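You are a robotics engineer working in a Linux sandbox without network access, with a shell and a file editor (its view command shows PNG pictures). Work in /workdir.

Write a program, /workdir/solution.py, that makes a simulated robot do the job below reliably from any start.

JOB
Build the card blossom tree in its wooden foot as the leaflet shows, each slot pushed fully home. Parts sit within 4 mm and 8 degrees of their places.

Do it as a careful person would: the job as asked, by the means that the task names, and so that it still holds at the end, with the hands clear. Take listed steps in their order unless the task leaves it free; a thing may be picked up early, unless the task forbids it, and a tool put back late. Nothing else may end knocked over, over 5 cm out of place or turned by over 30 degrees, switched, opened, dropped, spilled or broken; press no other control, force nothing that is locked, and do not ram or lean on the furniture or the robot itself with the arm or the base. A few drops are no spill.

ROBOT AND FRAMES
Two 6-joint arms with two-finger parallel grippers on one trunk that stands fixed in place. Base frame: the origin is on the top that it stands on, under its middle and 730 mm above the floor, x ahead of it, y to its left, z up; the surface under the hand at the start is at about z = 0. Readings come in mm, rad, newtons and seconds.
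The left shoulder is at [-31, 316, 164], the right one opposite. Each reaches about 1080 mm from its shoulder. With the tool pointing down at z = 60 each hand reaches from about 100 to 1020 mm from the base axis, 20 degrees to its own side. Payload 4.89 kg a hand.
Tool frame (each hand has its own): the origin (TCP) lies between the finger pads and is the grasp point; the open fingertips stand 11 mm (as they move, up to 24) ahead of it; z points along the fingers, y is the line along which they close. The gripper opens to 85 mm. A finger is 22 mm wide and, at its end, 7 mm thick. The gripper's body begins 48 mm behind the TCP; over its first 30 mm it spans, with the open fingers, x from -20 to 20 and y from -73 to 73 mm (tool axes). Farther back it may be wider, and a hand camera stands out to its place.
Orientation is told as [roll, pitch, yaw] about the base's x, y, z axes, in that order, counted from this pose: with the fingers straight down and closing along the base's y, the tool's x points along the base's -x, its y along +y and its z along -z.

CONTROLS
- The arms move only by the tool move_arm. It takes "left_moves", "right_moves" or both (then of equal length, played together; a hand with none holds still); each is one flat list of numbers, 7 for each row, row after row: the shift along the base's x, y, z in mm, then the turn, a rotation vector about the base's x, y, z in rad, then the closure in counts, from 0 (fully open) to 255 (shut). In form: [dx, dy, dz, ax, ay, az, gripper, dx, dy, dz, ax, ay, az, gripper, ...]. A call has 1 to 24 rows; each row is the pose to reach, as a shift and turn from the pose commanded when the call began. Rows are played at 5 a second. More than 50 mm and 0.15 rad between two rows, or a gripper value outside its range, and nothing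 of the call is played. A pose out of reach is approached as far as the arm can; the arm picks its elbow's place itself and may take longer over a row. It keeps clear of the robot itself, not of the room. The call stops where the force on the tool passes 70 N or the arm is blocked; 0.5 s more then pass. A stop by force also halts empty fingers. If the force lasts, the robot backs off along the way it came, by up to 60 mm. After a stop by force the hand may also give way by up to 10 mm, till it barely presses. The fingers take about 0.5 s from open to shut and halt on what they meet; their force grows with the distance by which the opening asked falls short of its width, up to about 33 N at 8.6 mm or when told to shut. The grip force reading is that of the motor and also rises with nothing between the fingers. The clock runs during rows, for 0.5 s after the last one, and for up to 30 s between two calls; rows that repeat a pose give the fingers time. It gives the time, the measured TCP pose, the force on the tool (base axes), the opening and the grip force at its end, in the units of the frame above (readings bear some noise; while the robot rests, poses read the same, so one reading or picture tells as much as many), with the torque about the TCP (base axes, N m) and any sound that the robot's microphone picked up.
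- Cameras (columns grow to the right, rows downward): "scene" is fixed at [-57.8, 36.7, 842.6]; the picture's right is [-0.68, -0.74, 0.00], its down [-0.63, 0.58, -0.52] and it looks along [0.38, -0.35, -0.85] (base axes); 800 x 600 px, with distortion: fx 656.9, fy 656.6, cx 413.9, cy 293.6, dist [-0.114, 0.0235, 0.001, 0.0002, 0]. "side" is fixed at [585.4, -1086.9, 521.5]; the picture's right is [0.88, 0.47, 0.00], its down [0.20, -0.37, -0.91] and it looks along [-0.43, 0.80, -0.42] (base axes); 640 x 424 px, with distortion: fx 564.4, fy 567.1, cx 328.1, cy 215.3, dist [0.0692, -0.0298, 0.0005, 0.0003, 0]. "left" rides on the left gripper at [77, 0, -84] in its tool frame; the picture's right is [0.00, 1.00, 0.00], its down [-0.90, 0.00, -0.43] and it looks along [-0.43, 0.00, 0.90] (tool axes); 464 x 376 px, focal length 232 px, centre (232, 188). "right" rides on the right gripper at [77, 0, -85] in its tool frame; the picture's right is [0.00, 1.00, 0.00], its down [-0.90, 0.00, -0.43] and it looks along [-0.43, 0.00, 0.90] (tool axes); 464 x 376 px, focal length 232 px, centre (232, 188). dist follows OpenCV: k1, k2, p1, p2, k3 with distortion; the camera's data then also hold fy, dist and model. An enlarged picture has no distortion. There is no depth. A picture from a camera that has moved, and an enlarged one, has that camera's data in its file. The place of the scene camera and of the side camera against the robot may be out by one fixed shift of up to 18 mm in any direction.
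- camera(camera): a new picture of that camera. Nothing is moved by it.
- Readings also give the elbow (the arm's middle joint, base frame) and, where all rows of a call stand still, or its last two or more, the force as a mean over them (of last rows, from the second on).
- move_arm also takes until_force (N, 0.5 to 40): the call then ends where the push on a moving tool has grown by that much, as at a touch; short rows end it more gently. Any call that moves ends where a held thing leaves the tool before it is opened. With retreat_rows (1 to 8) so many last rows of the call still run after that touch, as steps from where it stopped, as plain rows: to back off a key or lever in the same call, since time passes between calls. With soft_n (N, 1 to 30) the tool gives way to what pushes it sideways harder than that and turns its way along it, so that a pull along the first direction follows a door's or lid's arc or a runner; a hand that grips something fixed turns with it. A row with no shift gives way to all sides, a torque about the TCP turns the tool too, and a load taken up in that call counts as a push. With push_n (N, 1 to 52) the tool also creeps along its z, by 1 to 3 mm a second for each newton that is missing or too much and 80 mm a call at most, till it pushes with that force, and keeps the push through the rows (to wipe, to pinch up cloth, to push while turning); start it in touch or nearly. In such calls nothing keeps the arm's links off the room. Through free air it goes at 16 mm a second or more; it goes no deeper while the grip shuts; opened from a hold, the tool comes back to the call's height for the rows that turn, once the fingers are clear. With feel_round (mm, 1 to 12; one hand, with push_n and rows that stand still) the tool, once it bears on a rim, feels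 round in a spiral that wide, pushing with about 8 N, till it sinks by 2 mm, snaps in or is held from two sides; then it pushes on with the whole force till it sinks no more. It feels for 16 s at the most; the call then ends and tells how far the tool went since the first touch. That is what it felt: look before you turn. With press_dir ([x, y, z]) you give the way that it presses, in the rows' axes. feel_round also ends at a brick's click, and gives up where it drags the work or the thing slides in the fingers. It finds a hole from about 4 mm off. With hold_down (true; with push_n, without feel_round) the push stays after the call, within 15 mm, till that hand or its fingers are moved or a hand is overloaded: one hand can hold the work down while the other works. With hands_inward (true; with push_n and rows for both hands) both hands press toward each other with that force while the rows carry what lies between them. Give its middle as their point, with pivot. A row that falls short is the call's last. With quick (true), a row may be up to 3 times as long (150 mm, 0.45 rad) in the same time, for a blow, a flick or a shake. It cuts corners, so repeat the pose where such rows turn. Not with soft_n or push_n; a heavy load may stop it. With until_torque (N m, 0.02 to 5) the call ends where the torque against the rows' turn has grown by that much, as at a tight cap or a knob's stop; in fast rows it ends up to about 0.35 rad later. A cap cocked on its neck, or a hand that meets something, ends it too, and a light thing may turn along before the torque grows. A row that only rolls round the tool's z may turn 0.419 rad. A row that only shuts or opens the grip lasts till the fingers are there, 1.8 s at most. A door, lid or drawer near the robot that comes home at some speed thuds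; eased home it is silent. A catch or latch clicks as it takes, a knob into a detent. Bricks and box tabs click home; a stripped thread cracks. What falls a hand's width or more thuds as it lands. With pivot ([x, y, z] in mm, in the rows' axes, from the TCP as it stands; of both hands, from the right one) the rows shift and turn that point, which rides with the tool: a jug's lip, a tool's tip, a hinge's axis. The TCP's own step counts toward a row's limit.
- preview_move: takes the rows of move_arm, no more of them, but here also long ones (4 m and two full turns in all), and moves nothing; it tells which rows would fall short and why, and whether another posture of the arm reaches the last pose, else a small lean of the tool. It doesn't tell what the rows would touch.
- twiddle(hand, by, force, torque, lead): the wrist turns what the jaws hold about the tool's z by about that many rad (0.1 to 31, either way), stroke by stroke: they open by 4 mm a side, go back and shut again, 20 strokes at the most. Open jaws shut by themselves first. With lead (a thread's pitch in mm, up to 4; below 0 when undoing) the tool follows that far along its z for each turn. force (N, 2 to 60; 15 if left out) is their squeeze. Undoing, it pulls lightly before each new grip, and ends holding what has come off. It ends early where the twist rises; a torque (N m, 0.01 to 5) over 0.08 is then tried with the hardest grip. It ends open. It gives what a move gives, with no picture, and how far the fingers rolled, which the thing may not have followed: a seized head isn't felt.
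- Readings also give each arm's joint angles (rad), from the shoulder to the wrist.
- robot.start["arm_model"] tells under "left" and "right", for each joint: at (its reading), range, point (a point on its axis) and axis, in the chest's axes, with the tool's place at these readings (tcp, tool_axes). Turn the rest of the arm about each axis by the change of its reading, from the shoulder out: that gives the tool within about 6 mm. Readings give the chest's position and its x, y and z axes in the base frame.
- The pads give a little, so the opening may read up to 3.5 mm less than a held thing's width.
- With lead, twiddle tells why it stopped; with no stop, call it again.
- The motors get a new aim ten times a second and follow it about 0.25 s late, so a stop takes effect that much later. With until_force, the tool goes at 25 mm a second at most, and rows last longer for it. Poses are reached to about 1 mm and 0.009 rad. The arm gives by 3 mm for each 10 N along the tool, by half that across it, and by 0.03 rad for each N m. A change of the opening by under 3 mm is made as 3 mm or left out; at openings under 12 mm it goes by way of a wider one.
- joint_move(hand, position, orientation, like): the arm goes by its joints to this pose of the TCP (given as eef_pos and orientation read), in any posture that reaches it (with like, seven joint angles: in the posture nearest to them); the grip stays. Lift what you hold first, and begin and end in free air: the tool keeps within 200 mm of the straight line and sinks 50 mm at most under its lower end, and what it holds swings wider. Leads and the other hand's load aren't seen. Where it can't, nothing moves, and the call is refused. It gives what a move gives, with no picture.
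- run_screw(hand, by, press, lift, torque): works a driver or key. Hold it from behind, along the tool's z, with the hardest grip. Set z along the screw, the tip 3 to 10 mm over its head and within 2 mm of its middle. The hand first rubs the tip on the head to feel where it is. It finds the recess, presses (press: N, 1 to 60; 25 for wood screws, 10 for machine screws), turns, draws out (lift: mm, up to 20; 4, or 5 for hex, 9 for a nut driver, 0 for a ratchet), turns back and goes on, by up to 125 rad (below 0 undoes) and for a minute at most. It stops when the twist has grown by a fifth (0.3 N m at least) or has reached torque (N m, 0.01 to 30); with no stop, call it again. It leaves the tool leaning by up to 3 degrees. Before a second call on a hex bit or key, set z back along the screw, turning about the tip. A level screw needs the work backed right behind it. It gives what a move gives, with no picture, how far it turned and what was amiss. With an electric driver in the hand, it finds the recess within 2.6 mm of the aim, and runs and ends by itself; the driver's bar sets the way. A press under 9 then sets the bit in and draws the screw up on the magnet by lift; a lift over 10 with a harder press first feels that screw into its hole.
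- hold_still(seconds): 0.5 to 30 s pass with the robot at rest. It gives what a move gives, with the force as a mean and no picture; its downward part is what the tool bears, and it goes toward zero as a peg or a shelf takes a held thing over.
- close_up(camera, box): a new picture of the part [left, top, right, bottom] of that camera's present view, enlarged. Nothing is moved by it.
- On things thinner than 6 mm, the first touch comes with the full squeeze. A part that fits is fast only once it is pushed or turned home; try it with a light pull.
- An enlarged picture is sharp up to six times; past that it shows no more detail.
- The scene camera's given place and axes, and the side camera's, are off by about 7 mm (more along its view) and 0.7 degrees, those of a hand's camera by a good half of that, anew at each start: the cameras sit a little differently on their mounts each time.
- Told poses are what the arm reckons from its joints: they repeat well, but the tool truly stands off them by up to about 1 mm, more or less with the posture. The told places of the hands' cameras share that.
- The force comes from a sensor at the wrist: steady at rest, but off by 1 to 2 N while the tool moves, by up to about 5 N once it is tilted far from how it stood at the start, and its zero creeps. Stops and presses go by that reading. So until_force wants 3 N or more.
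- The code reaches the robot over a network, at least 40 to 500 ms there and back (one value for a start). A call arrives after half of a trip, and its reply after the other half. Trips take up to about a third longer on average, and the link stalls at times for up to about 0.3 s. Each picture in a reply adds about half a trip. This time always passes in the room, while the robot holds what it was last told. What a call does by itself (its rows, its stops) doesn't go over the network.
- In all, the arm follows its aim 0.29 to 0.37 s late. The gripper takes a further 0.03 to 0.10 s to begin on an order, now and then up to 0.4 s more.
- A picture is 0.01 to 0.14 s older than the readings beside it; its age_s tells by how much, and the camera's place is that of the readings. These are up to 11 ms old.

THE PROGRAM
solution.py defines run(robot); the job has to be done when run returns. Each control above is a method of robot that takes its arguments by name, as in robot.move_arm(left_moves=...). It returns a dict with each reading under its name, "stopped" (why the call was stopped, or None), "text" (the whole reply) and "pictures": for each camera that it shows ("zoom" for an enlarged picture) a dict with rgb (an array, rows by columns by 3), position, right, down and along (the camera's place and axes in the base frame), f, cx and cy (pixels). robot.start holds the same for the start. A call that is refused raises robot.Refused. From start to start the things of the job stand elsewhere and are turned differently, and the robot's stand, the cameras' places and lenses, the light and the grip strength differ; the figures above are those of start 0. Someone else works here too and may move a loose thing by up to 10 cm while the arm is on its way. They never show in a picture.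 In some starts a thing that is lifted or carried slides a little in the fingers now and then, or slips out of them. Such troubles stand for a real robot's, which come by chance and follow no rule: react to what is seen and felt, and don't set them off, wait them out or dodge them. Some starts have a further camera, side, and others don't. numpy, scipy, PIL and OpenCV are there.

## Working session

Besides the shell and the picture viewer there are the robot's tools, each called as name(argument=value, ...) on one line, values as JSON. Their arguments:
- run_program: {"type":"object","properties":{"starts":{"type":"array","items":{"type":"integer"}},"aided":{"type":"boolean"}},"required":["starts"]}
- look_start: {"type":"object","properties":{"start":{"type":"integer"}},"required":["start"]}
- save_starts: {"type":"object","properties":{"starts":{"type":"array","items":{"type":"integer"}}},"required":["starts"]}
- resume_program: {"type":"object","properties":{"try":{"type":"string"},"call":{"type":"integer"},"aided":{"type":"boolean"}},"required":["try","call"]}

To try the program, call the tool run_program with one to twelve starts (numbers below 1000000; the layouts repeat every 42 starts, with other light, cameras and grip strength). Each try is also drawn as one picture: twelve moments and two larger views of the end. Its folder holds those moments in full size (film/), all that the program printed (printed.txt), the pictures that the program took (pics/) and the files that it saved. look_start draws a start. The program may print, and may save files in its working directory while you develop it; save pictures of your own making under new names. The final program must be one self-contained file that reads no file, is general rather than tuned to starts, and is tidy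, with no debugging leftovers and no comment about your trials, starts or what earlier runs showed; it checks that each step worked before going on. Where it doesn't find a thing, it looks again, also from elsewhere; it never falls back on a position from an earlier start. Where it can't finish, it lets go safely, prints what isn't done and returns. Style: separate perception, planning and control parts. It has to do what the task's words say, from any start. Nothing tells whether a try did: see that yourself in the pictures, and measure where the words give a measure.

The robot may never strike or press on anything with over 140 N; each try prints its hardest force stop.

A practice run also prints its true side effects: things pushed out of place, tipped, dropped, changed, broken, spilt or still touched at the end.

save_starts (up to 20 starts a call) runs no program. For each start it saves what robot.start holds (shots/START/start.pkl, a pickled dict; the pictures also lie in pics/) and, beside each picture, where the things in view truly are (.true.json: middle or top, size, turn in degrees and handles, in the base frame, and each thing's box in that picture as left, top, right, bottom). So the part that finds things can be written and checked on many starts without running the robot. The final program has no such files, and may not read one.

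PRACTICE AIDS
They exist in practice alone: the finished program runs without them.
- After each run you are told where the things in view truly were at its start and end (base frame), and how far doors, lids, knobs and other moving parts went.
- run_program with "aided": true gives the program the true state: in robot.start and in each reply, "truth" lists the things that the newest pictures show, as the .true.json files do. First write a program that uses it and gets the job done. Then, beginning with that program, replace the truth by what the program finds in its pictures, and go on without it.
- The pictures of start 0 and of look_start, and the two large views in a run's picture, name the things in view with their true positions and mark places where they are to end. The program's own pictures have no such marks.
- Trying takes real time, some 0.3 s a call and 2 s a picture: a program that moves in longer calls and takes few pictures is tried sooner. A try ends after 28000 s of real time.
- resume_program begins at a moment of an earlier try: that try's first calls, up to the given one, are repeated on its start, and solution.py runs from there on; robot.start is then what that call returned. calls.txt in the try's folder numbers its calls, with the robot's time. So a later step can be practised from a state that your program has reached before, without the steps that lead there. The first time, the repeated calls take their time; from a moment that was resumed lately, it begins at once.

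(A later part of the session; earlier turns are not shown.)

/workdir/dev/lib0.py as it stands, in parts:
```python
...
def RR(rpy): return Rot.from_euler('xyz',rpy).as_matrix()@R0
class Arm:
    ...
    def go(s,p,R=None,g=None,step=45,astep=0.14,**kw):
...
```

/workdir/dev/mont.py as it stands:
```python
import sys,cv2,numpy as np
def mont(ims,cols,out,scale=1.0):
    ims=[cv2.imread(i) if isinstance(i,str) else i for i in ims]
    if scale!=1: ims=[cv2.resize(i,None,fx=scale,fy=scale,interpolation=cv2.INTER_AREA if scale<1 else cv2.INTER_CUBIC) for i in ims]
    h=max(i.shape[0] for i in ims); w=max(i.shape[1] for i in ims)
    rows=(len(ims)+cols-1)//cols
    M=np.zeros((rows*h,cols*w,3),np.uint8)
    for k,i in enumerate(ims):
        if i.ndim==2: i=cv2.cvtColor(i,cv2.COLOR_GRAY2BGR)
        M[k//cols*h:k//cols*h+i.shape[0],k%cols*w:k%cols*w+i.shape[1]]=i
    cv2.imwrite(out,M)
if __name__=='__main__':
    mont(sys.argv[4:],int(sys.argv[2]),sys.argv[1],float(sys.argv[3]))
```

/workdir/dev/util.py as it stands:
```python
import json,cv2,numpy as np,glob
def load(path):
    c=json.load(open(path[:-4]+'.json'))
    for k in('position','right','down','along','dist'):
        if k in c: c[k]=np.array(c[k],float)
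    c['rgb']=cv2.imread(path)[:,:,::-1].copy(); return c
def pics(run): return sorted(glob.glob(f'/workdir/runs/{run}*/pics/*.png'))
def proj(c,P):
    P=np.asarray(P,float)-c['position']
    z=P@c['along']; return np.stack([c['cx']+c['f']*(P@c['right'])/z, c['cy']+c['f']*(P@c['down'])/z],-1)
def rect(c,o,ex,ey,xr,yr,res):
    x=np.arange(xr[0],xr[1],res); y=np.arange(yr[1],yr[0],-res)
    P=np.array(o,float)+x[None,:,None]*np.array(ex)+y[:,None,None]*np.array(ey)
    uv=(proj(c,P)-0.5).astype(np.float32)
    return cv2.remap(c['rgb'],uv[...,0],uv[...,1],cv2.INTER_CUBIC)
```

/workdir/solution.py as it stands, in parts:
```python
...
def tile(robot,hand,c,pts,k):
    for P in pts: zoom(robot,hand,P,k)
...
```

View /tmp/m.png

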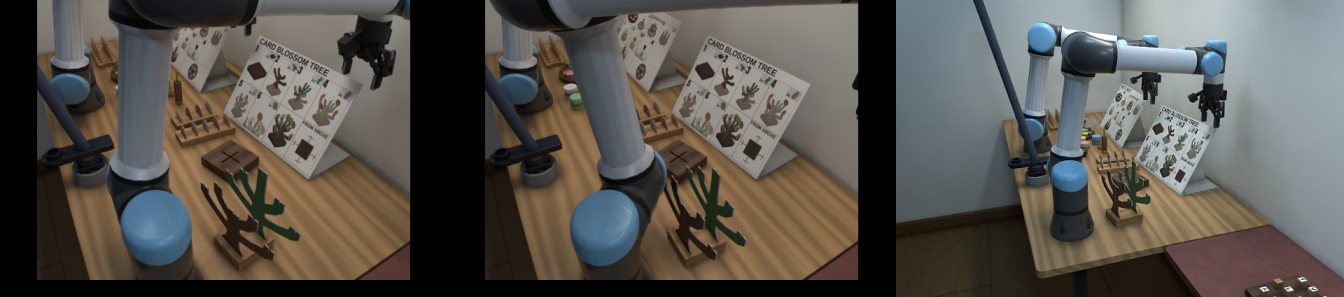

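```bash
cd /workdir; python3 - <<'E'
import sys; sys.path.insert(0,'dev')
from mont import *
from util import *
ims=[]
for r in ('011_start14','011_start15'):
  for f in pics(r)[4:]:
    c=load(f); im=cv2.convertScaleAbs(c['rgb'][:,:,::-1],alpha=1.2).copy()
    for z in range(0,1001,100):
        for x,col in ((0,(0,0,255)),(-100,(0,255,0)),(-200,(255,0,0)),(-300,(0,255,255))):
            u,v=proj(c,[x,0,z]); cv2.circle(im,(int(u),int(v)),2,col,-1)
    ims.append(im[::-1,::-1])
mont(ims,3,'/tmp/m.png',1.1)
E
```

```text
(no output)
```

View /tmp/m.png

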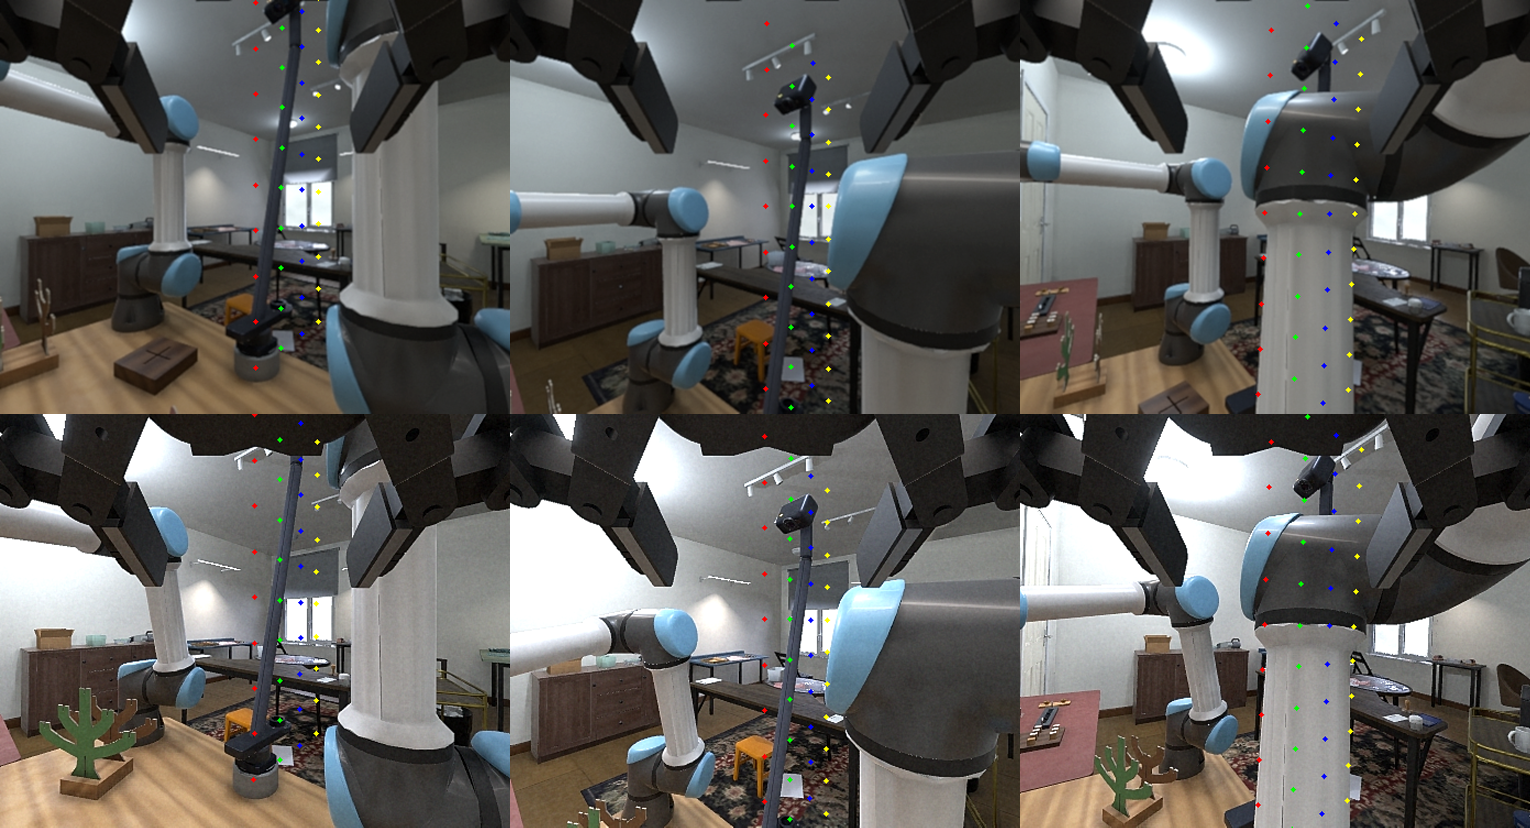

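```bash
mkdir -p /workdir/dev/src; cd /workdir
cat > dev/src/10_geometry.py <<'E'
"""Builds the card blossom tree with two arms.

The parts are found with the hand cameras, every motion is checked against a model of
the robot and the table, and every step is verified before the next one begins.
Lengths are in mm and angles in rad; poses are 4 x 4 matrices in the base frame.
"""
import itertools
from dataclasses import dataclass, field, replace

import cv2
import numpy as np
from scipy.spatial.transform import Rotation

HANDS = ("left", "right")
OTHER = {"left": "right", "right": "left"}
UP = np.array([0.0, 0.0, 1.0])


class Trouble(Exception):
    """A step did not work out as planned."""


# ======================================================================================
# Geometry
# ======================================================================================

def pose(position=(0, 0, 0), turn=(0, 0, 0)):
    """Pose from a position and a rotation vector."""
    result = np.eye(4)
    result[:3, :3] = Rotation.from_rotvec(turn).as_matrix()
    result[:3, 3] = position
    return result


def level_pose(x, y, yaw, z=0.0):
    return pose((x, y, z), (0, 0, yaw))


def inverse(frame):
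    result = np.eye(4)
    result[:3, :3] = frame[:3, :3].T
    result[:3, 3] = -frame[:3, :3].T @ frame[:3, 3]
    return result


def apply(frame, points):
    return np.asarray(points, float) @ frame[:3, :3].T + frame[:3, 3]


def shifted(frames, shift):
    """The same poses, moved along the base's axes."""
    result = np.array(frames)
    result[..., :3, 3] += shift
    return result


def yaw_of(frame):
    return np.arctan2(frame[1, 0], frame[0, 0])


def turn_between(a, b):
    """Rotation vector about the base's axes that takes pose a to pose b."""
    return Rotation.from_matrix(b[:3, :3] @ a[:3, :3].T).as_rotvec()


def gap(a, b):
    """Distance and angle between two poses."""
    return np.linalg.norm(a[:3, 3] - b[:3, 3]), np.linalg.norm(turn_between(a, b))


def blend(a, b, share):
    result = pose(a[:3, 3] + share * (b[:3, 3] - a[:3, 3]), share * turn_between(a, b))
    result[:3, :3] = result[:3, :3] @ a[:3, :3]
    return result


def wrap(angle, period=2 * np.pi):
    return (angle + period / 2) % period - period / 2


def unit(vectors):
    return vectors / np.maximum(np.linalg.norm(vectors, axis=-1, keepdims=True), 1e-9)


def sample_outline(corners, step, trim=0.0):
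    """Points along a counter-clockwise polygon, and their outward normals."""
    points, normals = [], []
    for a, b in zip(corners, np.roll(corners, -1, axis=0)):
        length = np.linalg.norm(b - a)
        if length < 2 * trim + 0.5:
            continue
        along = (b - a) / length
        count = max(1, round((length - 2 * trim) / step))
        for offset in trim + (np.arange(count) + 0.5) / count * (length - 2 * trim):
            points.append(a + offset * along)
            normals.append((along[1], -along[0]))
    return np.array(points), np.array(normals)
E
cat > dev/src/20_kit.py <<'E'


# ======================================================================================
# The kit
# ======================================================================================

CARD_THICKNESS = 3.0
DISC_RADIUS = 25.0
DISC_SLOT_DEPTH = 13.0
TIP_SLOT_DEPTH = 12.0
FOOT_SLOT_FLOOR = 12.0
STAND_SLOT_FLOOR = 10.0
STAND_OFFSETS = (-35.3, 35.3)
RACK_PITCH = 38.0
RACK_DISC_HEIGHT = 35.0


class Box:
    """A block that stands on the origin of its frame."""

    def __init__(self, length, width, height):
        self.half = np.array([length, width, height]) / 2
        self.centre = np.array([0, 0, height / 2])
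        self.radius = np.linalg.norm(self.half)
        corners = np.array([(1, -1), (1, 1), (-1, 1), (-1, -1)]) * self.half[:2]
        self.top = np.c_[corners, np.full(4, height)]

    def distance(self, points):
        excess = np.abs(points - self.centre) - self.half
        return np.linalg.norm(np.maximum(excess, 0), axis=-1) + np.minimum(excess.max(-1), 0)


class Plate:
    """An outline in the x-z plane of its frame, extruded along y."""

    BORDER = 80

    def __init__(self, outline, thickness=CARD_THICKNESS):
        self.outline = np.array(outline, float)
        self.half_thickness = thickness / 2
        low, high = self.outline.min(0), self.outline.max(0)
        middle = (low + high) / 2
        self.centre = np.array([middle[0], 0, middle[1]])
        self.radius = np.hypot(np.linalg.norm(self.outline - middle, axis=1).max(), thickness / 2)
        self.origin = np.floor(low) - self.BORDER
        size = np.ceil(high - low).astype(int) + 2 * self.BORDER
        inside = np.zeros(size[::-1], np.uint8)
        cv2.fillPoly(inside, [np.round((self.outline - self.origin) * 16).astype(np.int32)], 1, shift=4)
        self.field = (cv2.distanceTransform(1 - inside, cv2.DIST_L2, 5)
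                      - cv2.distanceTransform(inside, cv2.DIST_L2, 5))

    def outline_distance(self, flat_points):
        """Signed distance from the outline, below zero inside."""
        cells = np.round(flat_points - self.origin).astype(int)
        inner = np.clip(cells, 0, np.array(self.field.shape[::-1]) - 1)
        return self.field[inner[..., 1], inner[..., 0]] + np.abs(cells - inner).max(-1)

    def distance(self, points):
        flat = self.outline_distance(points[..., ::2])
        across = np.abs(points[..., 1]) - self.half_thickness
        return np.hypot(np.maximum(flat, 0), np.maximum(across, 0)) + np.minimum(np.maximum(flat, across), 0)

    def spheres(self):
        """Small spheres (x, y, z, radius) along the outline, for a plate that is carried."""
        flat, _ = sample_outline(self.outline, 14.0, trim=2.0)
        return np.c_[flat[:, 0], np.zeros(len(flat)), flat[:, 1], np.full(len(flat), 2.0)]


def mirrored(half):
    return half + [(-x, z) for x, z in reversed(half)]


def tip_notch(x, top):
    """A chamfered slot in a top edge, passed from right to left."""
    floor = top - TIP_SLOT_DEPTH
    return [(x + 3.5, top), (x + 1.7, top - 4), (x + 1.7, floor),
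            (x - 1.7, floor), (x - 1.7, top - 4), (x - 3.5, top)]


def disc_outline():
    mouth = np.arcsin(3.5 / DISC_RADIUS)
    rim = [(DISC_RADIUS * np.sin(a), -DISC_RADIUS * np.cos(a)) for a in np.linspace(mouth, np.pi - 0.06, 24)]
    return mirrored([(1.7, DISC_SLOT_DEPTH - DISC_RADIUS), (1.7, 4 - DISC_RADIUS)] + rim)


BRANCHES = ([(33.5, 0), (35, 3), (35, 22), (22, 40), (19, 58), (58, 71.5), (100, 88.5), (118, 105), (118, 125)]
            + tip_notch(105, 125)
            + [(92, 125), (89, 111), (55, 94), (20, 84.5), (20, 97.5), (50, 118.5), (68, 141), (68, 165)]
            + tip_notch(55, 165) + [(42, 165), (40, 143.5), (16, 124.5)])
SHAPES = {
    "short": Plate(mirrored(BRANCHES + [(15, 130), (3.5, 130), (1.7, 126), (1.7, 65.3)])),
    "tall": Plate(mirrored([(1.7, 65.3), (1.7, 4), (3.5, 0)] + BRANCHES + [(13, 150), (13, 205)]
                           + tip_notch(0, 205)[:3])),
    "disc": Plate(disc_outline()),
    "foot": Box(120, 120, 32),
    "stand": Box(90, 106, 30),
    "rack5": Box(65, 188, 24),
    "rack4": Box(65, 150, 24),
    "leaflet": Plate([(-97, 0), (97, 0), (70, 265), (62, 265)], thickness=420),
}
CARDS = ("short", "tall")
RACKS = {"rack5": 5, "rack4": 4}


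@dataclass(frozen=True)
class Tip:
    """A slotted branch tip: its card, its place on that card and the colour that it takes."""
    card: str
    x: float
    top: float
    colour: str

    def seat(self):
        """Pose of the seated disc in the card's frame."""
        height = self.top - TIP_SLOT_DEPTH + DISC_RADIUS - DISC_SLOT_DEPTH
        return level_pose(self.x, 0, np.pi / 2, height)


TIPS = ([Tip(card, x, 125, "pink") for card in CARDS for x in (105, -105)]
        + [Tip(card, x, 165, "white") for card in CARDS for x in (55, -55)]
        + [Tip("tall", 0, 205, "yellow")])


def rack_seat(rack, index):
    """Pose of a disc in the frame of its rack."""
    return pose((0, (index - (RACKS[rack] - 1) / 2) * RACK_PITCH, RACK_DISC_HEIGHT))


def stand_seat(index):
    return pose((0, STAND_OFFSETS[index], STAND_SLOT_FLOOR))


def foot_seat(quarter):
    """Pose of a card in the foot's frame, for each of the four ways to put it in."""
    return level_pose(0, 0, quarter * np.pi / 2, FOOT_SLOT_FLOOR)
E
cat > dev/src/30_robot.py <<'E'


# ======================================================================================
# Model of the robot
# ======================================================================================

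ARM_BASE = np.array([60.0, -420.0, 0.0])
SHOULDER_HEIGHT, UPPER_ARM, FOREARM = 164.0, 425.0, 392.0
WRIST_SIDEWAYS, WRIST_FORWARD, TOOL_LENGTH = 134.0, 100.0, 242.0
JOINT_LOW = np.array([-2.9, -1.55, 0.22, -1.05, 0.35, -2.98])
JOINT_HIGH = np.array([2.9, 1.85, 2.78, 4.65, 2.79, 2.98])
LEAST_WRIST_REACH = 75.0
FINGERTIP = 24.0
TOOL_DOWN = np.diag([-1.0, 1.0, -1.0, 1.0])
MIRROR = {"right": np.array([1.0, 1.0, 1.0]), "left": np.array([1.0, -1.0, 1.0])}


def arm_points(joints):
    """Joint centres and axes of the right arm; the left arm is its mirror image."""
    q = np.atleast_2d(joints).T[:, :, None]
    zero = np.zeros_like(q[0])
    ahead = np.concatenate([np.cos(q[0]), np.sin(q[0]), zero], axis=1)
    side = np.concatenate([-np.sin(q[0]), np.cos(q[0]), zero], axis=1)

    def leaning(angle):
        return np.sin(angle) * ahead + np.cos(angle) * UP

    pitch = q[1] + q[2] - q[3]
    shoulder = ARM_BASE + SHOULDER_HEIGHT * UP + 0 * ahead
    elbow = shoulder + UPPER_ARM * leaning(q[1])
    wrist = elbow + FOREARM * leaning(q[1] + q[2])
    forward = leaning(pitch + np.pi / 2)
    tool_z = np.cos(q[4]) * side - np.sin(q[4]) * leaning(pitch)
    tool_x = -np.cos(q[5]) * forward - np.sin(q[5]) * np.cross(tool_z, forward)
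    return shoulder, elbow, wrist, side, forward, tool_x, tool_z


def forward_kinematics(hand, joints):
    """Tool poses (n, 4, 4) for joint angles (n, 6)."""
    _, _, wrist, side, forward, tool_x, tool_z = arm_points(joints)
    tool = np.tile(np.eye(4), (len(wrist), 1, 1))
    tool[:, :3, 0] = tool_x * MIRROR[hand]
    tool[:, :3, 2] = tool_z * MIRROR[hand]
    tool[:, :3, 1] = np.cross(tool[:, :3, 2], tool[:, :3, 0])
    tool[:, :3, 3] = (wrist + WRIST_SIDEWAYS * side + WRIST_FORWARD * forward + TOOL_LENGTH * tool_z) * MIRROR[hand]
    return tool


def inverse_kinematics(hand, tools):
    """Joint angles (n, 6) in the posture that the arms start in, and which poses are in reach."""
    tools = np.reshape(tools, (-1, 4, 4))
    tool_x, tool_z, tcp = (tools[:, :3, column] * MIRROR[hand] for column in (0, 2, 3))
    centre = tcp - TOOL_LENGTH * tool_z - ARM_BASE - SHOULDER_HEIGHT * UP
    distance = np.maximum(np.hypot(centre[:, 0], centre[:, 1]), WRIST_SIDEWAYS)
    heading = wrap(np.arctan2(centre[:, 1], centre[:, 0]) - np.arcsin(WRIST_SIDEWAYS / distance))
    ahead = np.c_[np.cos(heading), np.sin(heading), 0 * heading]
    side = np.cross(UP, ahead)
    forward = unit(np.cross(tool_z, side))
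    pitch = np.arctan2(-forward[:, 2], (forward * ahead).sum(1))
    wrist = centre - WRIST_FORWARD * forward
    reach, height = (wrist * ahead).sum(1), wrist[:, 2]
    bend = np.arccos(np.clip((reach ** 2 + height ** 2 - UPPER_ARM ** 2 - FOREARM ** 2)
                             / (2 * UPPER_ARM * FOREARM), -1, 1))
    lean = np.arctan2(reach, height) - np.arctan2(FOREARM * np.sin(bend), UPPER_ARM + FOREARM * np.cos(bend))
    joints = np.c_[heading, lean, bend, wrap(lean + bend - pitch - 1.8) + 1.8,
                   np.arccos(np.clip((tool_z * side).sum(1), -1, 1)),
                   np.arctan2(-(tool_x * np.cross(tool_z, forward)).sum(1), -(tool_x * forward).sum(1))]
    return joints, well_posed(joints)


def well_posed(joints):
    """Which joint angles lie within their ranges and clear of singular postures."""
    lean, bend, wrist = joints[:, 1], joints[:, 2], joints[:, 3]
    reach = (UPPER_ARM * np.sin(lean) + FOREARM * np.sin(lean + bend)
             + WRIST_FORWARD * np.cos(lean + bend - wrist))
    return ((joints >= JOINT_LOW) & (joints <= JOINT_HIGH)).all(1) & (reach >= LEAST_WRIST_REACH)


def sphere_chain(start, end, radius, count):
    """Spheres (..., count, 4) that cover a capsule."""
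    start, end = np.asarray(start, float), np.asarray(end, float)
    centres = start[..., None, :] + np.linspace(0, 1, count)[:, None] * (end - start)[..., None, :]
    return np.concatenate([centres, np.full(centres.shape[:-1] + (1,), float(radius))], axis=-1)


def link_spheres(hand, joints):
    """Spheres (n, m, 4) around an arm, from the shoulder to the flange."""
    shoulder, elbow, wrist, side, forward, _, tool_z = arm_points(joints)
    knee = wrist + WRIST_SIDEWAYS * side
    neck = knee + WRIST_FORWARD * forward
    spheres = np.concatenate([
        sphere_chain(shoulder + 38 * side, shoulder + 158 * side, 62, 4),
        sphere_chain(shoulder + 138 * side, elbow + 138 * side, 54, 12),
        sphere_chain(elbow + 27 * side, elbow + 147 * side, 60, 4),
        sphere_chain(elbow + 7 * side, wrist + 7 * side, 44, 12),
        sphere_chain(wrist - 6 * side, knee, 43, 5),
        sphere_chain(knee - 20 * forward, neck, 43, 4),
        sphere_chain(neck - 20 * tool_z, neck + 85 * tool_z, 43, 4)], axis=1)
    spheres[..., :3] *= MIRROR[hand]
    return spheres


SHOULDER_SPHERES, UPPER_SPHERES, WRIST_SPHERES = slice(0, 4), slice(0, 16), slice(32, None)


def hand_spheres(opening):
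    """Spheres (x, y, z, radius) around the gripper and its camera, in the tool frame."""
    share, half = opening / 85, opening / 2
    back = -13 * share ** 2
    finger = [(x, half + 6, z + back, 6.5) for x in (-5, 5) for z in (18, 8, -2, -12)]
    finger += [(0, half + 11, 6 + back, 6), (0, half + 14, -24 + back, 13), (0, 33 + 27 * share, -42, 13),
               (0, 45 + 17 * share, -56, 11), (0, 54.5 + 8 * share, -70 - 12 * share, 10),
               (0, 18, -66, 19), (0, 30, -92, 22), (-40, 9, -94, 21), (-40, 9, -114, 21)]
    body = [(0, 0, -105, 38), (0, 0, -130, 40), (82, 0, -101, 23), (52, 0, -116, 14)]
    return np.array(finger + [(x, -y, z, r) for x, y, z, r in finger] + body, float)


def fixed_spheres(hand):
    """Spheres around an arm's pedestal."""
    spheres = np.concatenate([sphere_chain(ARM_BASE, ARM_BASE + 20 * UP, 76, 2),
                              sphere_chain(ARM_BASE + 60 * UP, ARM_BASE + 183 * UP, 62, 4)])
    spheres[:, :3] *= MIRROR[hand]
    return spheres


MAST_SPHERES = np.concatenate([sphere_chain((0, 0, 20), (0, 0, 70), 52, 2),
                               sphere_chain((-70, 0, 100), (55, 0, 100), 36, 5),
                               sphere_chain((-15, 0, 130), (-170, 0, 900), 30, 24),
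                               sphere_chain((-170, 0, 940), (-130, 0, 1000), 75, 2)])
E
cat > dev/t_kin.py <<'E'
import sys,pickle,glob
src=''.join(open(f).read() for f in sorted(glob.glob('/workdir/dev/src/[1-3]*.py')))
exec(src)
for s in (0,5,20,21):
    d=pickle.load(open(f'/workdir/shots/{s}/start.pkl','rb'))
    for h in HANDS:
        q=np.delete(d['arm_model'][h]['at'],2); T=forward_kinematics(h,q)[0]
        print(h,(T[:3,3]-d[h+'_eef_pos']).round(2),np.abs(T[:3,:3].T-np.array(d['arm_model'][h]['tool_axes'])).max().round(4),np.abs(inverse_kinematics(h,T)[0]-q).max().round(6))
for h,p,o,q in (('left',[378.6,-28.9,404.7],[0.011,-1.119,-1.578],[0.281,-0.215,2.094,2.407,0.529,-0.983]),('right',[408.6,-35.1,257.8],[-0.006,-0.544,-0.098],[0.761,-0.033,2.025,2.365,1.977,0.784])):
    T=np.eye(4);T[:3,:3]=Rotation.from_euler('xyz',o).as_matrix(); T=T@TOOL_DOWN; T[:3,3]=p
    print((inverse_kinematics(h,T)[0]-q).round(3))
E
python3 dev/t_kin.py
```

```text
left [-0.06 -0.04 -0.01] 0.0001 0.0
right [-0.21 -0.09  0.15] 0.0001 0.0
left [ 0.   -0.17  0.11] 0.0001 0.0
right [-0.43  0.05 -0.06] 0.0001 0.0
left [-0.1   0.07 -0.02] 0.0001 0.0
right [0.05 0.2  0.07] 0.0001 0.0
left [-0.18 -0.1  -0.07] 0.0001 0.0
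right [-0.02  0.18  0.04] 0.0001 0.0
[[ 0.    -0.     0.001 -0.     0.    -0.   ]]
[[ 0.     0.001 -0.001 -0.002  0.001 -0.001]]
```

```bash
cd /workdir; cat > dev/src/40_scene.py <<'E'


# ======================================================================================
# What the program knows about the table, and how much room that leaves
# ======================================================================================

WALL_X = 700.0
CLUTTER_HEIGHT = 150.0
FAR = 60.0


@dataclass(frozen=True)
class Thing:
    kind: str
    pose: np.ndarray
    on: str = None
    colour: str = None

    @property
    def shape(self):
        return SHAPES[self.kind]


@dataclass(frozen=True)
class ArmState:
    """Joints and opening of an arm; what it holds, and that part's pose in the tool frame."""
    joints: np.ndarray
    opening: float = 85.0
    part: str = None
    hold: np.ndarray = None


def sphere_gaps(a, b):
    """For each sphere of a (n, m, 4), the gap to the nearest sphere of b ((n,) k, 4)."""
    centres = np.swapaxes(b[..., :3], -1, -2)
    squares = (a[..., :3] ** 2).sum(-1)[..., None] + (centres ** 2).sum(-2)[..., None, :] - 2 * a[..., :3] @ centres
    return (np.sqrt(np.maximum(squares, 0)) - b[..., None, :, 3]).min(-1) - a[..., 3]


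def placed_spheres(tools, spheres):
    centres = spheres[:, :3] @ np.swapaxes(tools[:, :3, :3], 1, 2) + tools[:, None, :3, 3]
    return np.concatenate([centres, np.broadcast_to(spheres[:, 3:], centres.shape[:2] + (1,))], axis=-1)


@dataclass(frozen=True)
class Scene:
    """Things by name and the state of both arms. Changes give a new scene, so plans can look ahead."""
    things: dict
    arms: dict

    def with_thing(self, name, thing):
        return replace(self, things={**self.things, name: thing})

    def with_arm(self, hand, **changes):
        return replace(self, arms={**self.arms, hand: replace(self.arms[hand], **changes)})

    def moved(self, name, new_pose):
        """The scene with a thing at a new pose; all that rests on it goes along."""
        change = new_pose @ inverse(self.things[name].pose)
        scene = self.with_thing(name, replace(self.things[name], pose=new_pose))
        for other, thing in self.things.items():
            if thing.on == name:
                scene = scene.moved(other, change @ thing.pose)
        return scene

    def taken(self, hand, name, hold):
        scene = self.with_thing(name, replace(self.things[name], on=hand))
        if self.arms[OTHER[hand]].part == name:
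            scene = scene.with_arm(OTHER[hand], part=None, hold=None)
        return scene.with_arm(hand, part=name, hold=hold, opening=CARD_THICKNESS)

    def put(self, hand, on, new_pose, opening):
        name = self.arms[hand].part
        scene = self.with_thing(name, replace(self.things[name], pose=new_pose, on=on))
        return scene.with_arm(hand, part=None, hold=None, opening=opening)

    def tool(self, hand):
        return forward_kinematics(hand, self.arms[hand].joints)[0]

    def pose_of(self, name):
        thing = self.things[name]
        return self.tool(thing.on) @ self.arms[thing.on].hold if thing.on in HANDS else thing.pose

    def arm_spheres(self, hand):
        """Spheres around an arm and its gripper as they stand."""
        arm = self.arms[hand]
        return np.concatenate([link_spheres(hand, arm.joints)[0],
                               placed_spheres(self.tool(hand)[None], hand_spheres(arm.opening))[0]])

    def room_gaps(self, spheres):
        """Gaps to the table, the wall, and the space beside the racks where other things stand."""
        x, y, z, radius = np.moveaxis(spheres, -1, 0)
        gaps = np.minimum(z, WALL_X - x)
        racks = [apply(self.things[rack].pose, SHAPES[rack].top)[:, 1].max() for rack in RACKS if rack in self.things]
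        if racks:
            beside = np.maximum(max(racks) + 25 - y, 290 - x)
            gaps = np.minimum(gaps, np.maximum(beside, z - CLUTTER_HEIGHT))
        behind = np.maximum(np.maximum(470 + 0.6 * z - x, z - 270), -y)
        return np.minimum(gaps, behind) - radius

    def thing_gaps(self, spheres, skip=()):
        gaps = np.full(spheres.shape[:-1], FAR)
        for name, thing in self.things.items():
            if name in skip:
                continue
            frame, shape = self.pose_of(name), thing.shape
            offsets = spheres[..., :3] - apply(frame, shape.centre)
            near = (offsets ** 2).sum(-1) < (shape.radius + spheres[..., 3] + FAR) ** 2
            if near.any():
                local = offsets[near] @ frame[:3, :3] + shape.centre
                gaps[near] = np.minimum(gaps[near], shape.distance(local) - spheres[near][:, 3])
        return gaps

    def clearances(self, hand, joints, touching=(), alone=False):
        """Smallest gaps of an arm's links, its gripper and its load, for each row of joints.

        The load may touch the things named in touching. With alone, the other arm is
        taken to be out of the way.
        """
        arm, other = self.arms[hand], self.arms[OTHER[hand]]
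        joints = np.atleast_2d(joints)
        tools = forward_kinematics(hand, joints)
        links = link_spheres(hand, joints)
        gripper = placed_spheres(tools, hand_spheres(arm.opening))
        skip = {arm.part, other.part} if alone else {arm.part}
        robot = [MAST_SPHERES, fixed_spheres(OTHER[hand])] + ([] if alone else [self.arm_spheres(OTHER[hand])])
        robot = np.concatenate(robot)
        trunk = np.concatenate([np.broadcast_to(fixed_spheres(hand), (len(joints), 6, 4)), links], axis=1)

        def outside(spheres, ignored):
            return np.minimum(np.minimum(self.thing_gaps(spheres, ignored), self.room_gaps(spheres)),
                              sphere_gaps(spheres, robot)).min(1)

        link_gaps = np.minimum(outside(links, skip), sphere_gaps(links[:, 37:], trunk[:, :22]).min(1) + 8)
        gripper_gaps = np.minimum(outside(gripper, skip), sphere_gaps(gripper, trunk[:, :41]).min(1))
        load_gaps = np.full(len(joints), FAR)
        if arm.part:
            outline = self.things[arm.part].shape.spheres()
            load = placed_spheres(tools @ arm.hold, outline)
            load_gaps = np.minimum(outside(load, skip | set(touching)), sphere_gaps(load, trunk[:, :45]).min(1))
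        return link_gaps, gripper_gaps, load_gaps
E
cat > dev/common.py <<'E'
import sys,pickle,glob,json,os,time
def load_src(pat='[1-9]*.py'):
    g={}
    src=''.join(open(f).read() for f in sorted(glob.glob('/workdir/dev/src/'+pat)))
    open('/tmp/_src.py','w').write(src)
    import importlib.util
    spec=importlib.util.spec_from_file_location('S','/tmp/_src.py'); m=importlib.util.module_from_spec(spec); sys.modules['S']=m; spec.loader.exec_module(m); return m
def truth(s):
    th={}
    for f in glob.glob(f'/workdir/shots/{s}/pics/*.true.json'):
        for t in json.load(open(f))['things']:
            th[(t['name'],tuple(t['centre']))]=t
    return list(th.values())
LAYOUTS=[s for s in range(42) if s!=36]
def true_scene(S,s):
    np=S.np
    th=truth(s); d=pickle.load(open(f'/workdir/shots/{s}/start.pkl','rb'))
    g=lambda n:[t for t in th if t['name']==n]
    P=lambda t,dy=0:S.level_pose(t['centre'][0],t['centre'][1],np.radians(t['yaw']+dy))
    T={}
    T['foot']=S.Thing('foot',P(g('tree foot')[0]))
    a,b=g('short trunk card')[0],g('tall trunk card')[0]
    c=(np.array(a['centre'])+b['centre'])/2; st=S.level_pose(c[0],c[1],np.radians(a['yaw']))
    T['stand']=S.Thing('stand',st); T['short']=S.Thing('short',st@S.stand_seat(0),'stand'); T['tall']=S.Thing('tall',st@S.stand_seat(1),'stand')
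    ds=g('blossom disc'); ds.sort(key=lambda t:0)
    groups=[]
    for t in ds:
        for gr in groups:
            if any(np.linalg.norm(np.array(t['centre'])-u['centre'])<45 for u in gr): gr.append(t);break
        else: groups.append([t])
    while len(groups)>2:
        for i,j in S.itertools.combinations(range(len(groups)),2):
            if any(np.linalg.norm(np.array(t['centre'])-u['centre'])<45 for u in groups[i] for t in groups[j]): groups[i]+=groups.pop(j);break
    for gr in groups:
        r='rack%d'%len(gr); c=np.mean([t['centre'] for t in gr],0); rp=S.level_pose(c[0],c[1],np.radians(gr[0]['yaw']))
        T[r]=S.Thing(r,rp)
        for i in range(len(gr)): T[f'{r}.{i}']=S.Thing('disc',rp@S.rack_seat(r,i),r,{5:['pink','white','white','pink','yellow'],4:['white','pink','pink','white']}[len(gr)][i])
    L=[t for t in g('leaflet') if t['centre'][1]<200] or [{'centre':[560,-300],'yaw':-90}]
    T['leaflet']=S.Thing('leaflet',P(L[0],90))
    return S.Scene(T,{h:S.ArmState(np.delete(d['arm_model'][h]['at'],2)) for h in S.HANDS}),d
E
cat > dev/feas.py <<'E'
from common import *
S=load_src('[1-4]*.py'); from S import *
def grasp(x,z,tilt,flip):
    # tool pose in the part's frame; fingertip at (x,z)
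    T=pose((x,0,z),(0,tilt,0))@TOOL_DOWN@pose((0,0,-FINGERTIP),(0,0,np.pi*flip)); return T
def card_grasps(kind):
    out=[]
    for x,top in ((0,130 if kind=='short' else 205),(55,165),(-55,165),(105,125),(-105,125)):
        for t in (0,15,-15,30,-30,45,-45,60,-60,75,-75):
            tr=np.radians(t); c=np.array([x,top-12.])-12*np.array([np.sin(tr),np.cos(tr)])
            for f in (0,1): out.append(((x,t,f),grasp(c[0],c[1],tr,f)))
    return out
def ok(sc,h,tools,touch=()):
    q,m=inverse_kinematics(h,tools)
    r=np.zeros(len(q),bool)
    if m.any():
        l,g,d=sc.clearances(h,q[m],touch,alone=True); r[m]=(l>6)&(g>1)&(d>1)
    return q,r
H=np.radians(np.arange(-166,167,2))
def free(sc):
    q=np.tile([0,0.0,1.0,1.0,1.57,0],(len(H),1)); q[:,0]=H
    return sc.thing_gaps(link_spheres('right',q)[:,:16]).min(1)>6
def comp(fr,h):
    i=np.argmin(abs(H-h)); 
    if not fr[i]: return np.zeros_like(fr)
    lab=np.cumsum(~fr); return fr&(lab==lab[i])
def iv(m):
    d=np.diff(np.r_[0,m.astype(int),0]); return [(int(np.degrees(H[a]).round()),int(np.degrees(H[b-1]).round())) for a,b in zip(np.where(d==1)[0],np.where(d==-1)[0])]
def without(sc,*n): return replace(sc,things={k:v for k,v in sc.things.items() if k not in n})
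def feas(sc,h,kind,P,lift,on):
    G=card_grasps(kind); T=np.array([P@g for _,g in G]); good=np.ones(len(G),bool)
    sc=sc.with_arm(h,opening=16.).with_thing(kind,Thing(kind,P))
    q0,r=ok(sc,h,T); good&=r
    for i in np.where(good)[0]:
        s2=sc.taken(h,kind,inverse(G[i][1]))
        q,r=ok(s2,h,[shifted(T[i],(0,0,z)) for z in np.linspace(0,lift,4)],on); good[i]=r.all() and np.abs(np.diff(q,axis=0)).max()<1
    return [(G[i][0],q0[i][0]) for i in np.where(good)[0]]
def best(L): 
    return '%d%s'%(len(L),min((abs(g[0])+abs(g[1]),g[:2]) for g,_ in L)[1]) if L else '-'
for s in LAYOUTS:
    sc,d=true_scene(S,s); f0=comp(free(sc),sc.arms['right'].joints[0])
    F=sc.things['foot'].pose
    tree=sc.with_thing('short',Thing('short',F@foot_seat(0),'foot')).with_thing('tall',Thing('tall',F@foot_seat(1),'foot'))
    line=f'{s} start{iv(f0)} tree{iv(free(tree))}'
    for k in CARDS:
        s1=sc if k=='short' else without(sc,'short')
        f1=comp(free(s1),sc.arms['right'].joints[0])
        for h in HANDS:
            L=feas(s1,h,k,sc.things[k].pose,60,('stand',)); 
            if h=='right': L=[x for x in L if f1[np.argmin(abs(H-x[1]))]]
            line+=f' |p{k[0]}{h[0]} {best(L)}'
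    for h in HANDS:
        line+=f' |put{h[0]} '+' '.join(best(feas(without(sc,'short','tall').with_thing('short',Thing('short',F@foot_seat(qq+1))),h,'tall',F@foot_seat(qq),200,('foot','short'))) for qq in (0,1))
    bad=''
    for tip in TIPS:
        P=tree.things[tip.card].pose@tip.seat(); res=[]
        for h in HANDS:
            ts=[t for t in (0,15,-15,30,-30,45,-45,60,-60) for f in (0,1) if ok(tree.with_arm(h,opening=12.),h,[shifted(P@pose(turn=(0,np.radians(t),0))@grasp(0,5,0,f),(0,0,z)) for z in (0,45)])[1].all()]
            res.append(ts[0] if ts else None)
        if res[0]!=0: bad+=f' {tip.colour[0]}{res}'
    print(line.replace(', ',','),bad.replace('None','-'),flush=True)
E
cd dev; time python3 feas.py
```

```text
0 start[(-100,166)] tree[(-166,-120),(-16,166)] |psl - |psr 45(0,0) |ptl - |ptr 38(0,0) |putl 33(0,15) 34(0,15) |putr 38(0,0) 39(0,0) 
1 start[(-64,166)] tree[(-166,-90),(-40,166)] |psl 22(0,-30) |psr 8(-55,-45) |ptl 23(0,-30) |ptr 53(0,0) |putl 34(0,45) 16(0,15) |putr 39(0,0) 56(0,0)  p[-, 0]
2 start[(-86,166)] tree[(-166,-140),(14,166)] |psl 18(0,-30) |psr 64(0,0) |ptl 18(0,-45) |ptr 70(0,0) |putl 38(0,-15) 30(0,15) |putr 15(0,-45) 25(0,30)  p[-, -]
3 start[(-166,166)] tree[(-166,-108),(-20,166)] |psl 23(0,-30) |psr 66(0,0) |ptl 21(0,-45) |ptr 70(0,0) |putl 38(0,0) 38(0,0) |putr 40(0,0) 61(0,0) 
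4 start[(-62,166)] tree[(-166,-126),(30,166)] |psl 30(0,-15) |psr 27(0,-30) |ptl 16(0,-30) |ptr 53(0,0) |putl 45(0,0) 38(0,0) |putr 26(0,-30) 29(0,15)  p[-30, -]
5 start[(-166,166)] tree[(-166,-118),(-36,166)] |psl 8(-55,-45) |psr 68(0,0) |ptl - |ptr 69(0,0) |putl 16(0,15) 31(0,-30) |putr 47(0,0) 37(0,0)  p[-15, 0]
6 start[(-114,166)] tree[(-166,-126),(-38,166)] |psl 8(-55,-60) |psr 64(0,0) |ptl 2(-105,-60) |ptr 69(0,0) |putl 27(0,-15) 24(0,30) |putr 55(0,0) 36(0,0)  p[30, 0] w[15, 0]
7 start[(-62,166)] tree[(-166,-62),(-46,166)] |psl 11(0,-30) |psr 24(0,0) |ptl 14(0,-30) |ptr 65(0,0) |putl 35(0,0) 42(0,0) |putr 69(0,0) 30(0,0) 
8 start[(-166,166)] tree[(-166,-136),(-20,166)] |psl 11(-55,-45) |psr 65(0,0) |ptl 11(-55,-45) |ptr 69(0,0) |putl 27(0,45) 16(0,15) |putr 31(0,15) 30(0,15)  p[-, -] p[-45, -30]
9 start[(-166,166)] tree[(-166,166)] |psl 26(0,-15) |psr 66(0,0) |ptl 28(0,-30) |ptr 70(0,0) |putl 46(0,0) 50(0,0) |putr 57(0,0) 63(0,0) 
10 start[(-166,166)] tree[(-166,-60),(-8,166)] |psl 10(-55,-45) |psr 68(0,0) |ptl 4(-55,-60) |ptr 68(0,0) |putl 30(0,0) 63(0,0) |putr 44(0,0) 26(0,0) 
11 start[(-166,166)] tree[(-166,166)] |psl 27(0,-15) |psr 70(0,0) |ptl 21(0,-30) |ptr 69(0,0) |putl 48(0,0) 53(0,0) |putr 71(0,0) 64(0,0) 
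12 start[(-76,166)] tree[(-166,-94),(-26,166)] |psl 20(0,-30) |psr 12(-55,-30) |ptl 23(0,-45) |ptr 67(0,0) |putl 16(0,15) 36(0,-30) |putr 42(0,0) 37(0,0)  p[-15, -15]
13 start[(-166,166)] tree[(-166,-84),(22,166)] |psl 41(0,0) |psr 72(0,0) |ptl 42(0,0) |ptr 72(0,0) |putl 45(0,0) 67(0,0) |putr 39(0,0) 37(0,0) 
14 start[(-166,166)] tree[(-166,-56),(-16,166)] |psl 41(0,0) |psr 72(0,0) |ptl 35(0,-15) |ptr 70(0,0) |putl 66(0,0) 35(0,0) |putr 66(0,0) 50(0,0) 
15 start[(-16,166)] tree[(-166,166)] |psl 23(0,0) |psr 36(0,0) |ptl 25(0,0) |ptr 72(0,0) |putl 60(0,0) 56(0,0) |putr 47(0,0) 73(0,0) 
16 start[(-54,166)] tree[(-166,166)] |psl 28(0,-15) |psr 24(0,-15) |ptl 27(0,-30) |ptr 69(0,0) |putl 48(0,0) 46(0,0) |putr 59(0,0) 65(0,0) 
17 start[(-166,166)] tree[(-166,166)] |psl 21(0,-15) |psr 67(0,0) |ptl 25(0,-30) |ptr 70(0,0) |putl 25(0,0) 61(0,0) |putr 70(0,0) 50(0,0) 
18 start[(-30,166)] tree[(-166,166)] |psl 34(0,0) |psr 29(0,-15) |ptl 33(0,-15) |ptr 68(0,0) |putl 59(0,0) 44(0,0) |putr 31(0,0) 72(0,0) 
19 start[(-50,166)] tree[(-166,-50),(-14,-14),(34,166)] |psl 41(0,0) |psr 36(0,-15) |ptl 33(0,-15) |ptr 52(0,0) |putl 31(0,0) 62(0,0) |putr 20(0,0) 36(0,0) 
20 start[(-106,166)] tree[(-166,-98),(-68,166)] |psl - |psr 31(0,0) |ptl 8(-55,-45) |ptr 26(0,0) |putl 14(0,45) 16(0,45) |putr 51(0,0) 27(0,0)  p[-, 0] p[-, 0] w[15, 0] w[30, 0] w[-15, 0] w[-45, 0] y[-30, 0]
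21 start[(-166,166)] tree[(-166,166)] |psl 53(0,0) |psr 74(0,0) |ptl 47(0,0) |ptr 72(0,0) |putl 55(0,0) 62(0,0) |putr 55(0,0) 60(0,0) 
22 start[(-84,166)] tree[(-166,-128),(10,166)] |psl 8(-55,-30) |psr 25(0,0) |ptl 10(0,-45) |ptr 49(0,0) |putl 43(0,0) 38(0,0) |putr 22(0,30) 32(0,-15) 
23 start[(-108,166)] tree[(-166,-116),(-26,166)] |psl - |psr 26(0,0) |ptl 11(-55,-45) |ptr 34(0,0) |putl 34(0,-15) 35(0,15) |putr 55(0,0) 39(0,0) 
24 start[(-78,166)] tree[(-166,-122),(-12,166)] |psl 18(0,-30) |psr 12(-55,-30) |ptl 21(0,-45) |ptr 66(0,0) |putl 37(0,0) 31(0,0) |putr 37(0,0) 32(0,0)  p[-, -]
25 start[(-94,166)] tree[(-166,-102),(-54,166)] |psl - |psr 36(0,0) |ptl 9(0,-60) |ptr 27(0,0) |putl 25(0,-15) - |putr 60(0,0) 33(0,0)  p[-, 0] w[-, 0] y[15, 0]
26 start[(-166,166)] tree[(-166,-108),(-48,166)] |psl 4(-105,-45) |psr 68(0,0) |ptl - |ptr 69(0,0) |putl - 21(0,30) |putr 36(0,0) 43(0,0)  p[15, 0] p[-, 0] w[15, 0] w[-, 0] y[15, 0]
27 start[(-58,166)] tree[(-166,-74),(-50,166)] |psl 31(0,-15) |psr 25(0,-30) |ptl 30(0,-30) |ptr 68(0,0) |putl 41(0,0) 46(0,0) |putr 68(0,0) 53(0,0) 
28 start[(-166,166)] tree[(-166,-58),(66,166)] |psl 36(0,0) |psr 68(0,0) |ptl 35(0,-15) |ptr 70(0,0) |putl 27(0,0) 49(0,0) |putr 27(0,15) 2(105,60)  p[15, 0]
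29 start[(-166,166)] tree[(-166,-66),(-26,166)] |psl 25(0,-30) |psr 66(0,0) |ptl 19(0,-45) |ptr 69(0,0) |putl 46(0,0) 35(0,0) |putr 25(0,0) 49(0,0) 
30 start[(-14,166)] tree[(-166,166)] |psl 26(0,0) |psr 43(0,0) |ptl 29(0,0) |ptr 73(0,0) |putl 58(0,0) 52(0,0) |putr 68(0,0) 57(0,0) 
31 start[(-74,166)] tree[(-166,-130),(6,166)] |psl - |psr 10(55,45) |ptl - |ptr 28(0,0) |putl 16(0,-30) 30(0,15) |putr - 23(0,30)  p[-, -]
32 start[(-166,166)] tree[(-166,-92),(-20,166)] |psl 12(-55,-30) |psr 72(0,0) |ptl - |ptr 63(0,0) |putl 44(0,0) 35(0,0) |putr 45(0,0) 66(0,0) 
33 start[(-166,166)] tree[(-166,-90),(-36,166)] |psl 10(-55,-45) |psr 69(0,0) |ptl 2(-105,-45) |ptr 70(0,0) |putl 19(0,-30) 26(0,15) |putr 31(0,0) 43(0,0)  p[-, -15] w[15, 0]
34 start[(-40,166)] tree[(-166,-72),(24,166)] |psl 38(0,0) |psr 31(0,-15) |ptl 35(0,-15) |ptr 34(0,-15) |putl 22(0,0) 69(0,0) |putr 34(0,0) 38(0,0) 
35 start[(-70,166)] tree[(-166,-98),(8,166)] |psl - |psr - |ptl 11(0,-45) |ptr 17(0,15) |putl 52(0,0) 38(0,0) |putr 33(0,0) 37(0,0) 
37 start[(-92,166)] tree[(-166,-116),(-48,166)] |psl 16(-55,-30) |psr 38(0,0) |ptl 10(-55,-45) |ptr 69(0,0) |putl 24(0,45) 16(0,15) |putr 37(0,0) 63(0,0)  p[-, 0] w[-15, 0]
38 start[(-166,166)] tree[(-166,-44),(2,166)] |psl 32(0,-15) |psr 70(0,0) |ptl 23(0,-30) |ptr 68(0,0) |putl 65(0,0) 23(0,0) |putr 28(0,0) 43(0,0) 
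39 start[(-96,166)] tree[(-166,-58),(8,166)] |psl 25(0,-15) |psr 55(0,0) |ptl 16(0,-45) |ptr 70(0,0) |putl 32(0,0) 47(0,0) |putr 30(0,0) 37(0,0) 
40 start[(-86,166)] tree[(-166,-132),(14,166)] |psl 16(-55,-30) |psr 6(-105,-30) |ptl 15(0,-60) |ptr 62(0,0) |putl 17(0,30) 30(0,-15) |putr - 23(0,-30)  p[-, -]
41 start[(-166,166)] tree[(-166,-80),(-18,166)] |psl 27(0,-15) |psr 68(0,0) |ptl 26(0,-30) |ptr 70(0,0) |putl 34(0,0) 46(0,0) |putr 60(0,0) 44(0,0) 
real	1m40.153s
user	1m39.144s
sys	0m0.498s
```

```bash
cd /workdir
cat dev/lib0.py > solution.py; cat >> solution.py <<'E'
def run(robot):
    R=Arm(robot,'right'); L=Arm(robot,'left')
    def tr(n):
        r=robot.camera(camera='scene')
        for t in r['truth']:
            if t['name'] in n: print('    ',t['name'],t['centre'],t['yaw'],t['tilt'])
    def sh(tag):
        r=R.last; print(tag,r['right_eef_pos'],'F',r['right_contact_force'],'T',r['right_ft_torque'],r['stopped'] and r['stopped'][:60])
    L.go([450,400,400]); R.go([450,-260,380])
    Rg=RR([0,0,np.radians(-99)])
    R.go([450,-441,300],Rg,g=205); R.go([450,-441,203]); R.go(R.p,g=255)
    R.go(R.p+[0,0,1.5]); R.go(R.p+[30,-5,0],step=4); sh('stand normal'); tr(['trunk stand','tall trunk card'])
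    R.go(R.p+[-5,-30,0],step=4); sh('stand along'); tr(['trunk stand','tall trunk card'])
    R.go(R.p,g=205); R.go(R.p+[0,0,150])
    R.go([315,-150,350],RR([0,0,np.radians(-48)]),g=100); R.go([315,-150,70]); R.go([315,-150,45],step=5,until_force=12); sh('top')
    R.go(R.p+[-25,0,0],step=4); sh('top drag');tr(['tree foot'])
    R.go(R.p,RR([0,0,np.radians(-28)]),astep=0.04); sh('top turn');tr(['tree foot'])
    R.go(R.p+[0,0,60]); 
    R.go([315,-50,130],RR([0,0,np.radians(-93)]),g=100); R.go([315,-62,36])
    for k in range(4): R.go(R.p+[0,-22,0],step=4); sh('side push')
    tr(['tree foot']); R.go(R.p+[0,10,0]);R.go(R.p+[0,0,150])
E
```

```text
(no output)
```

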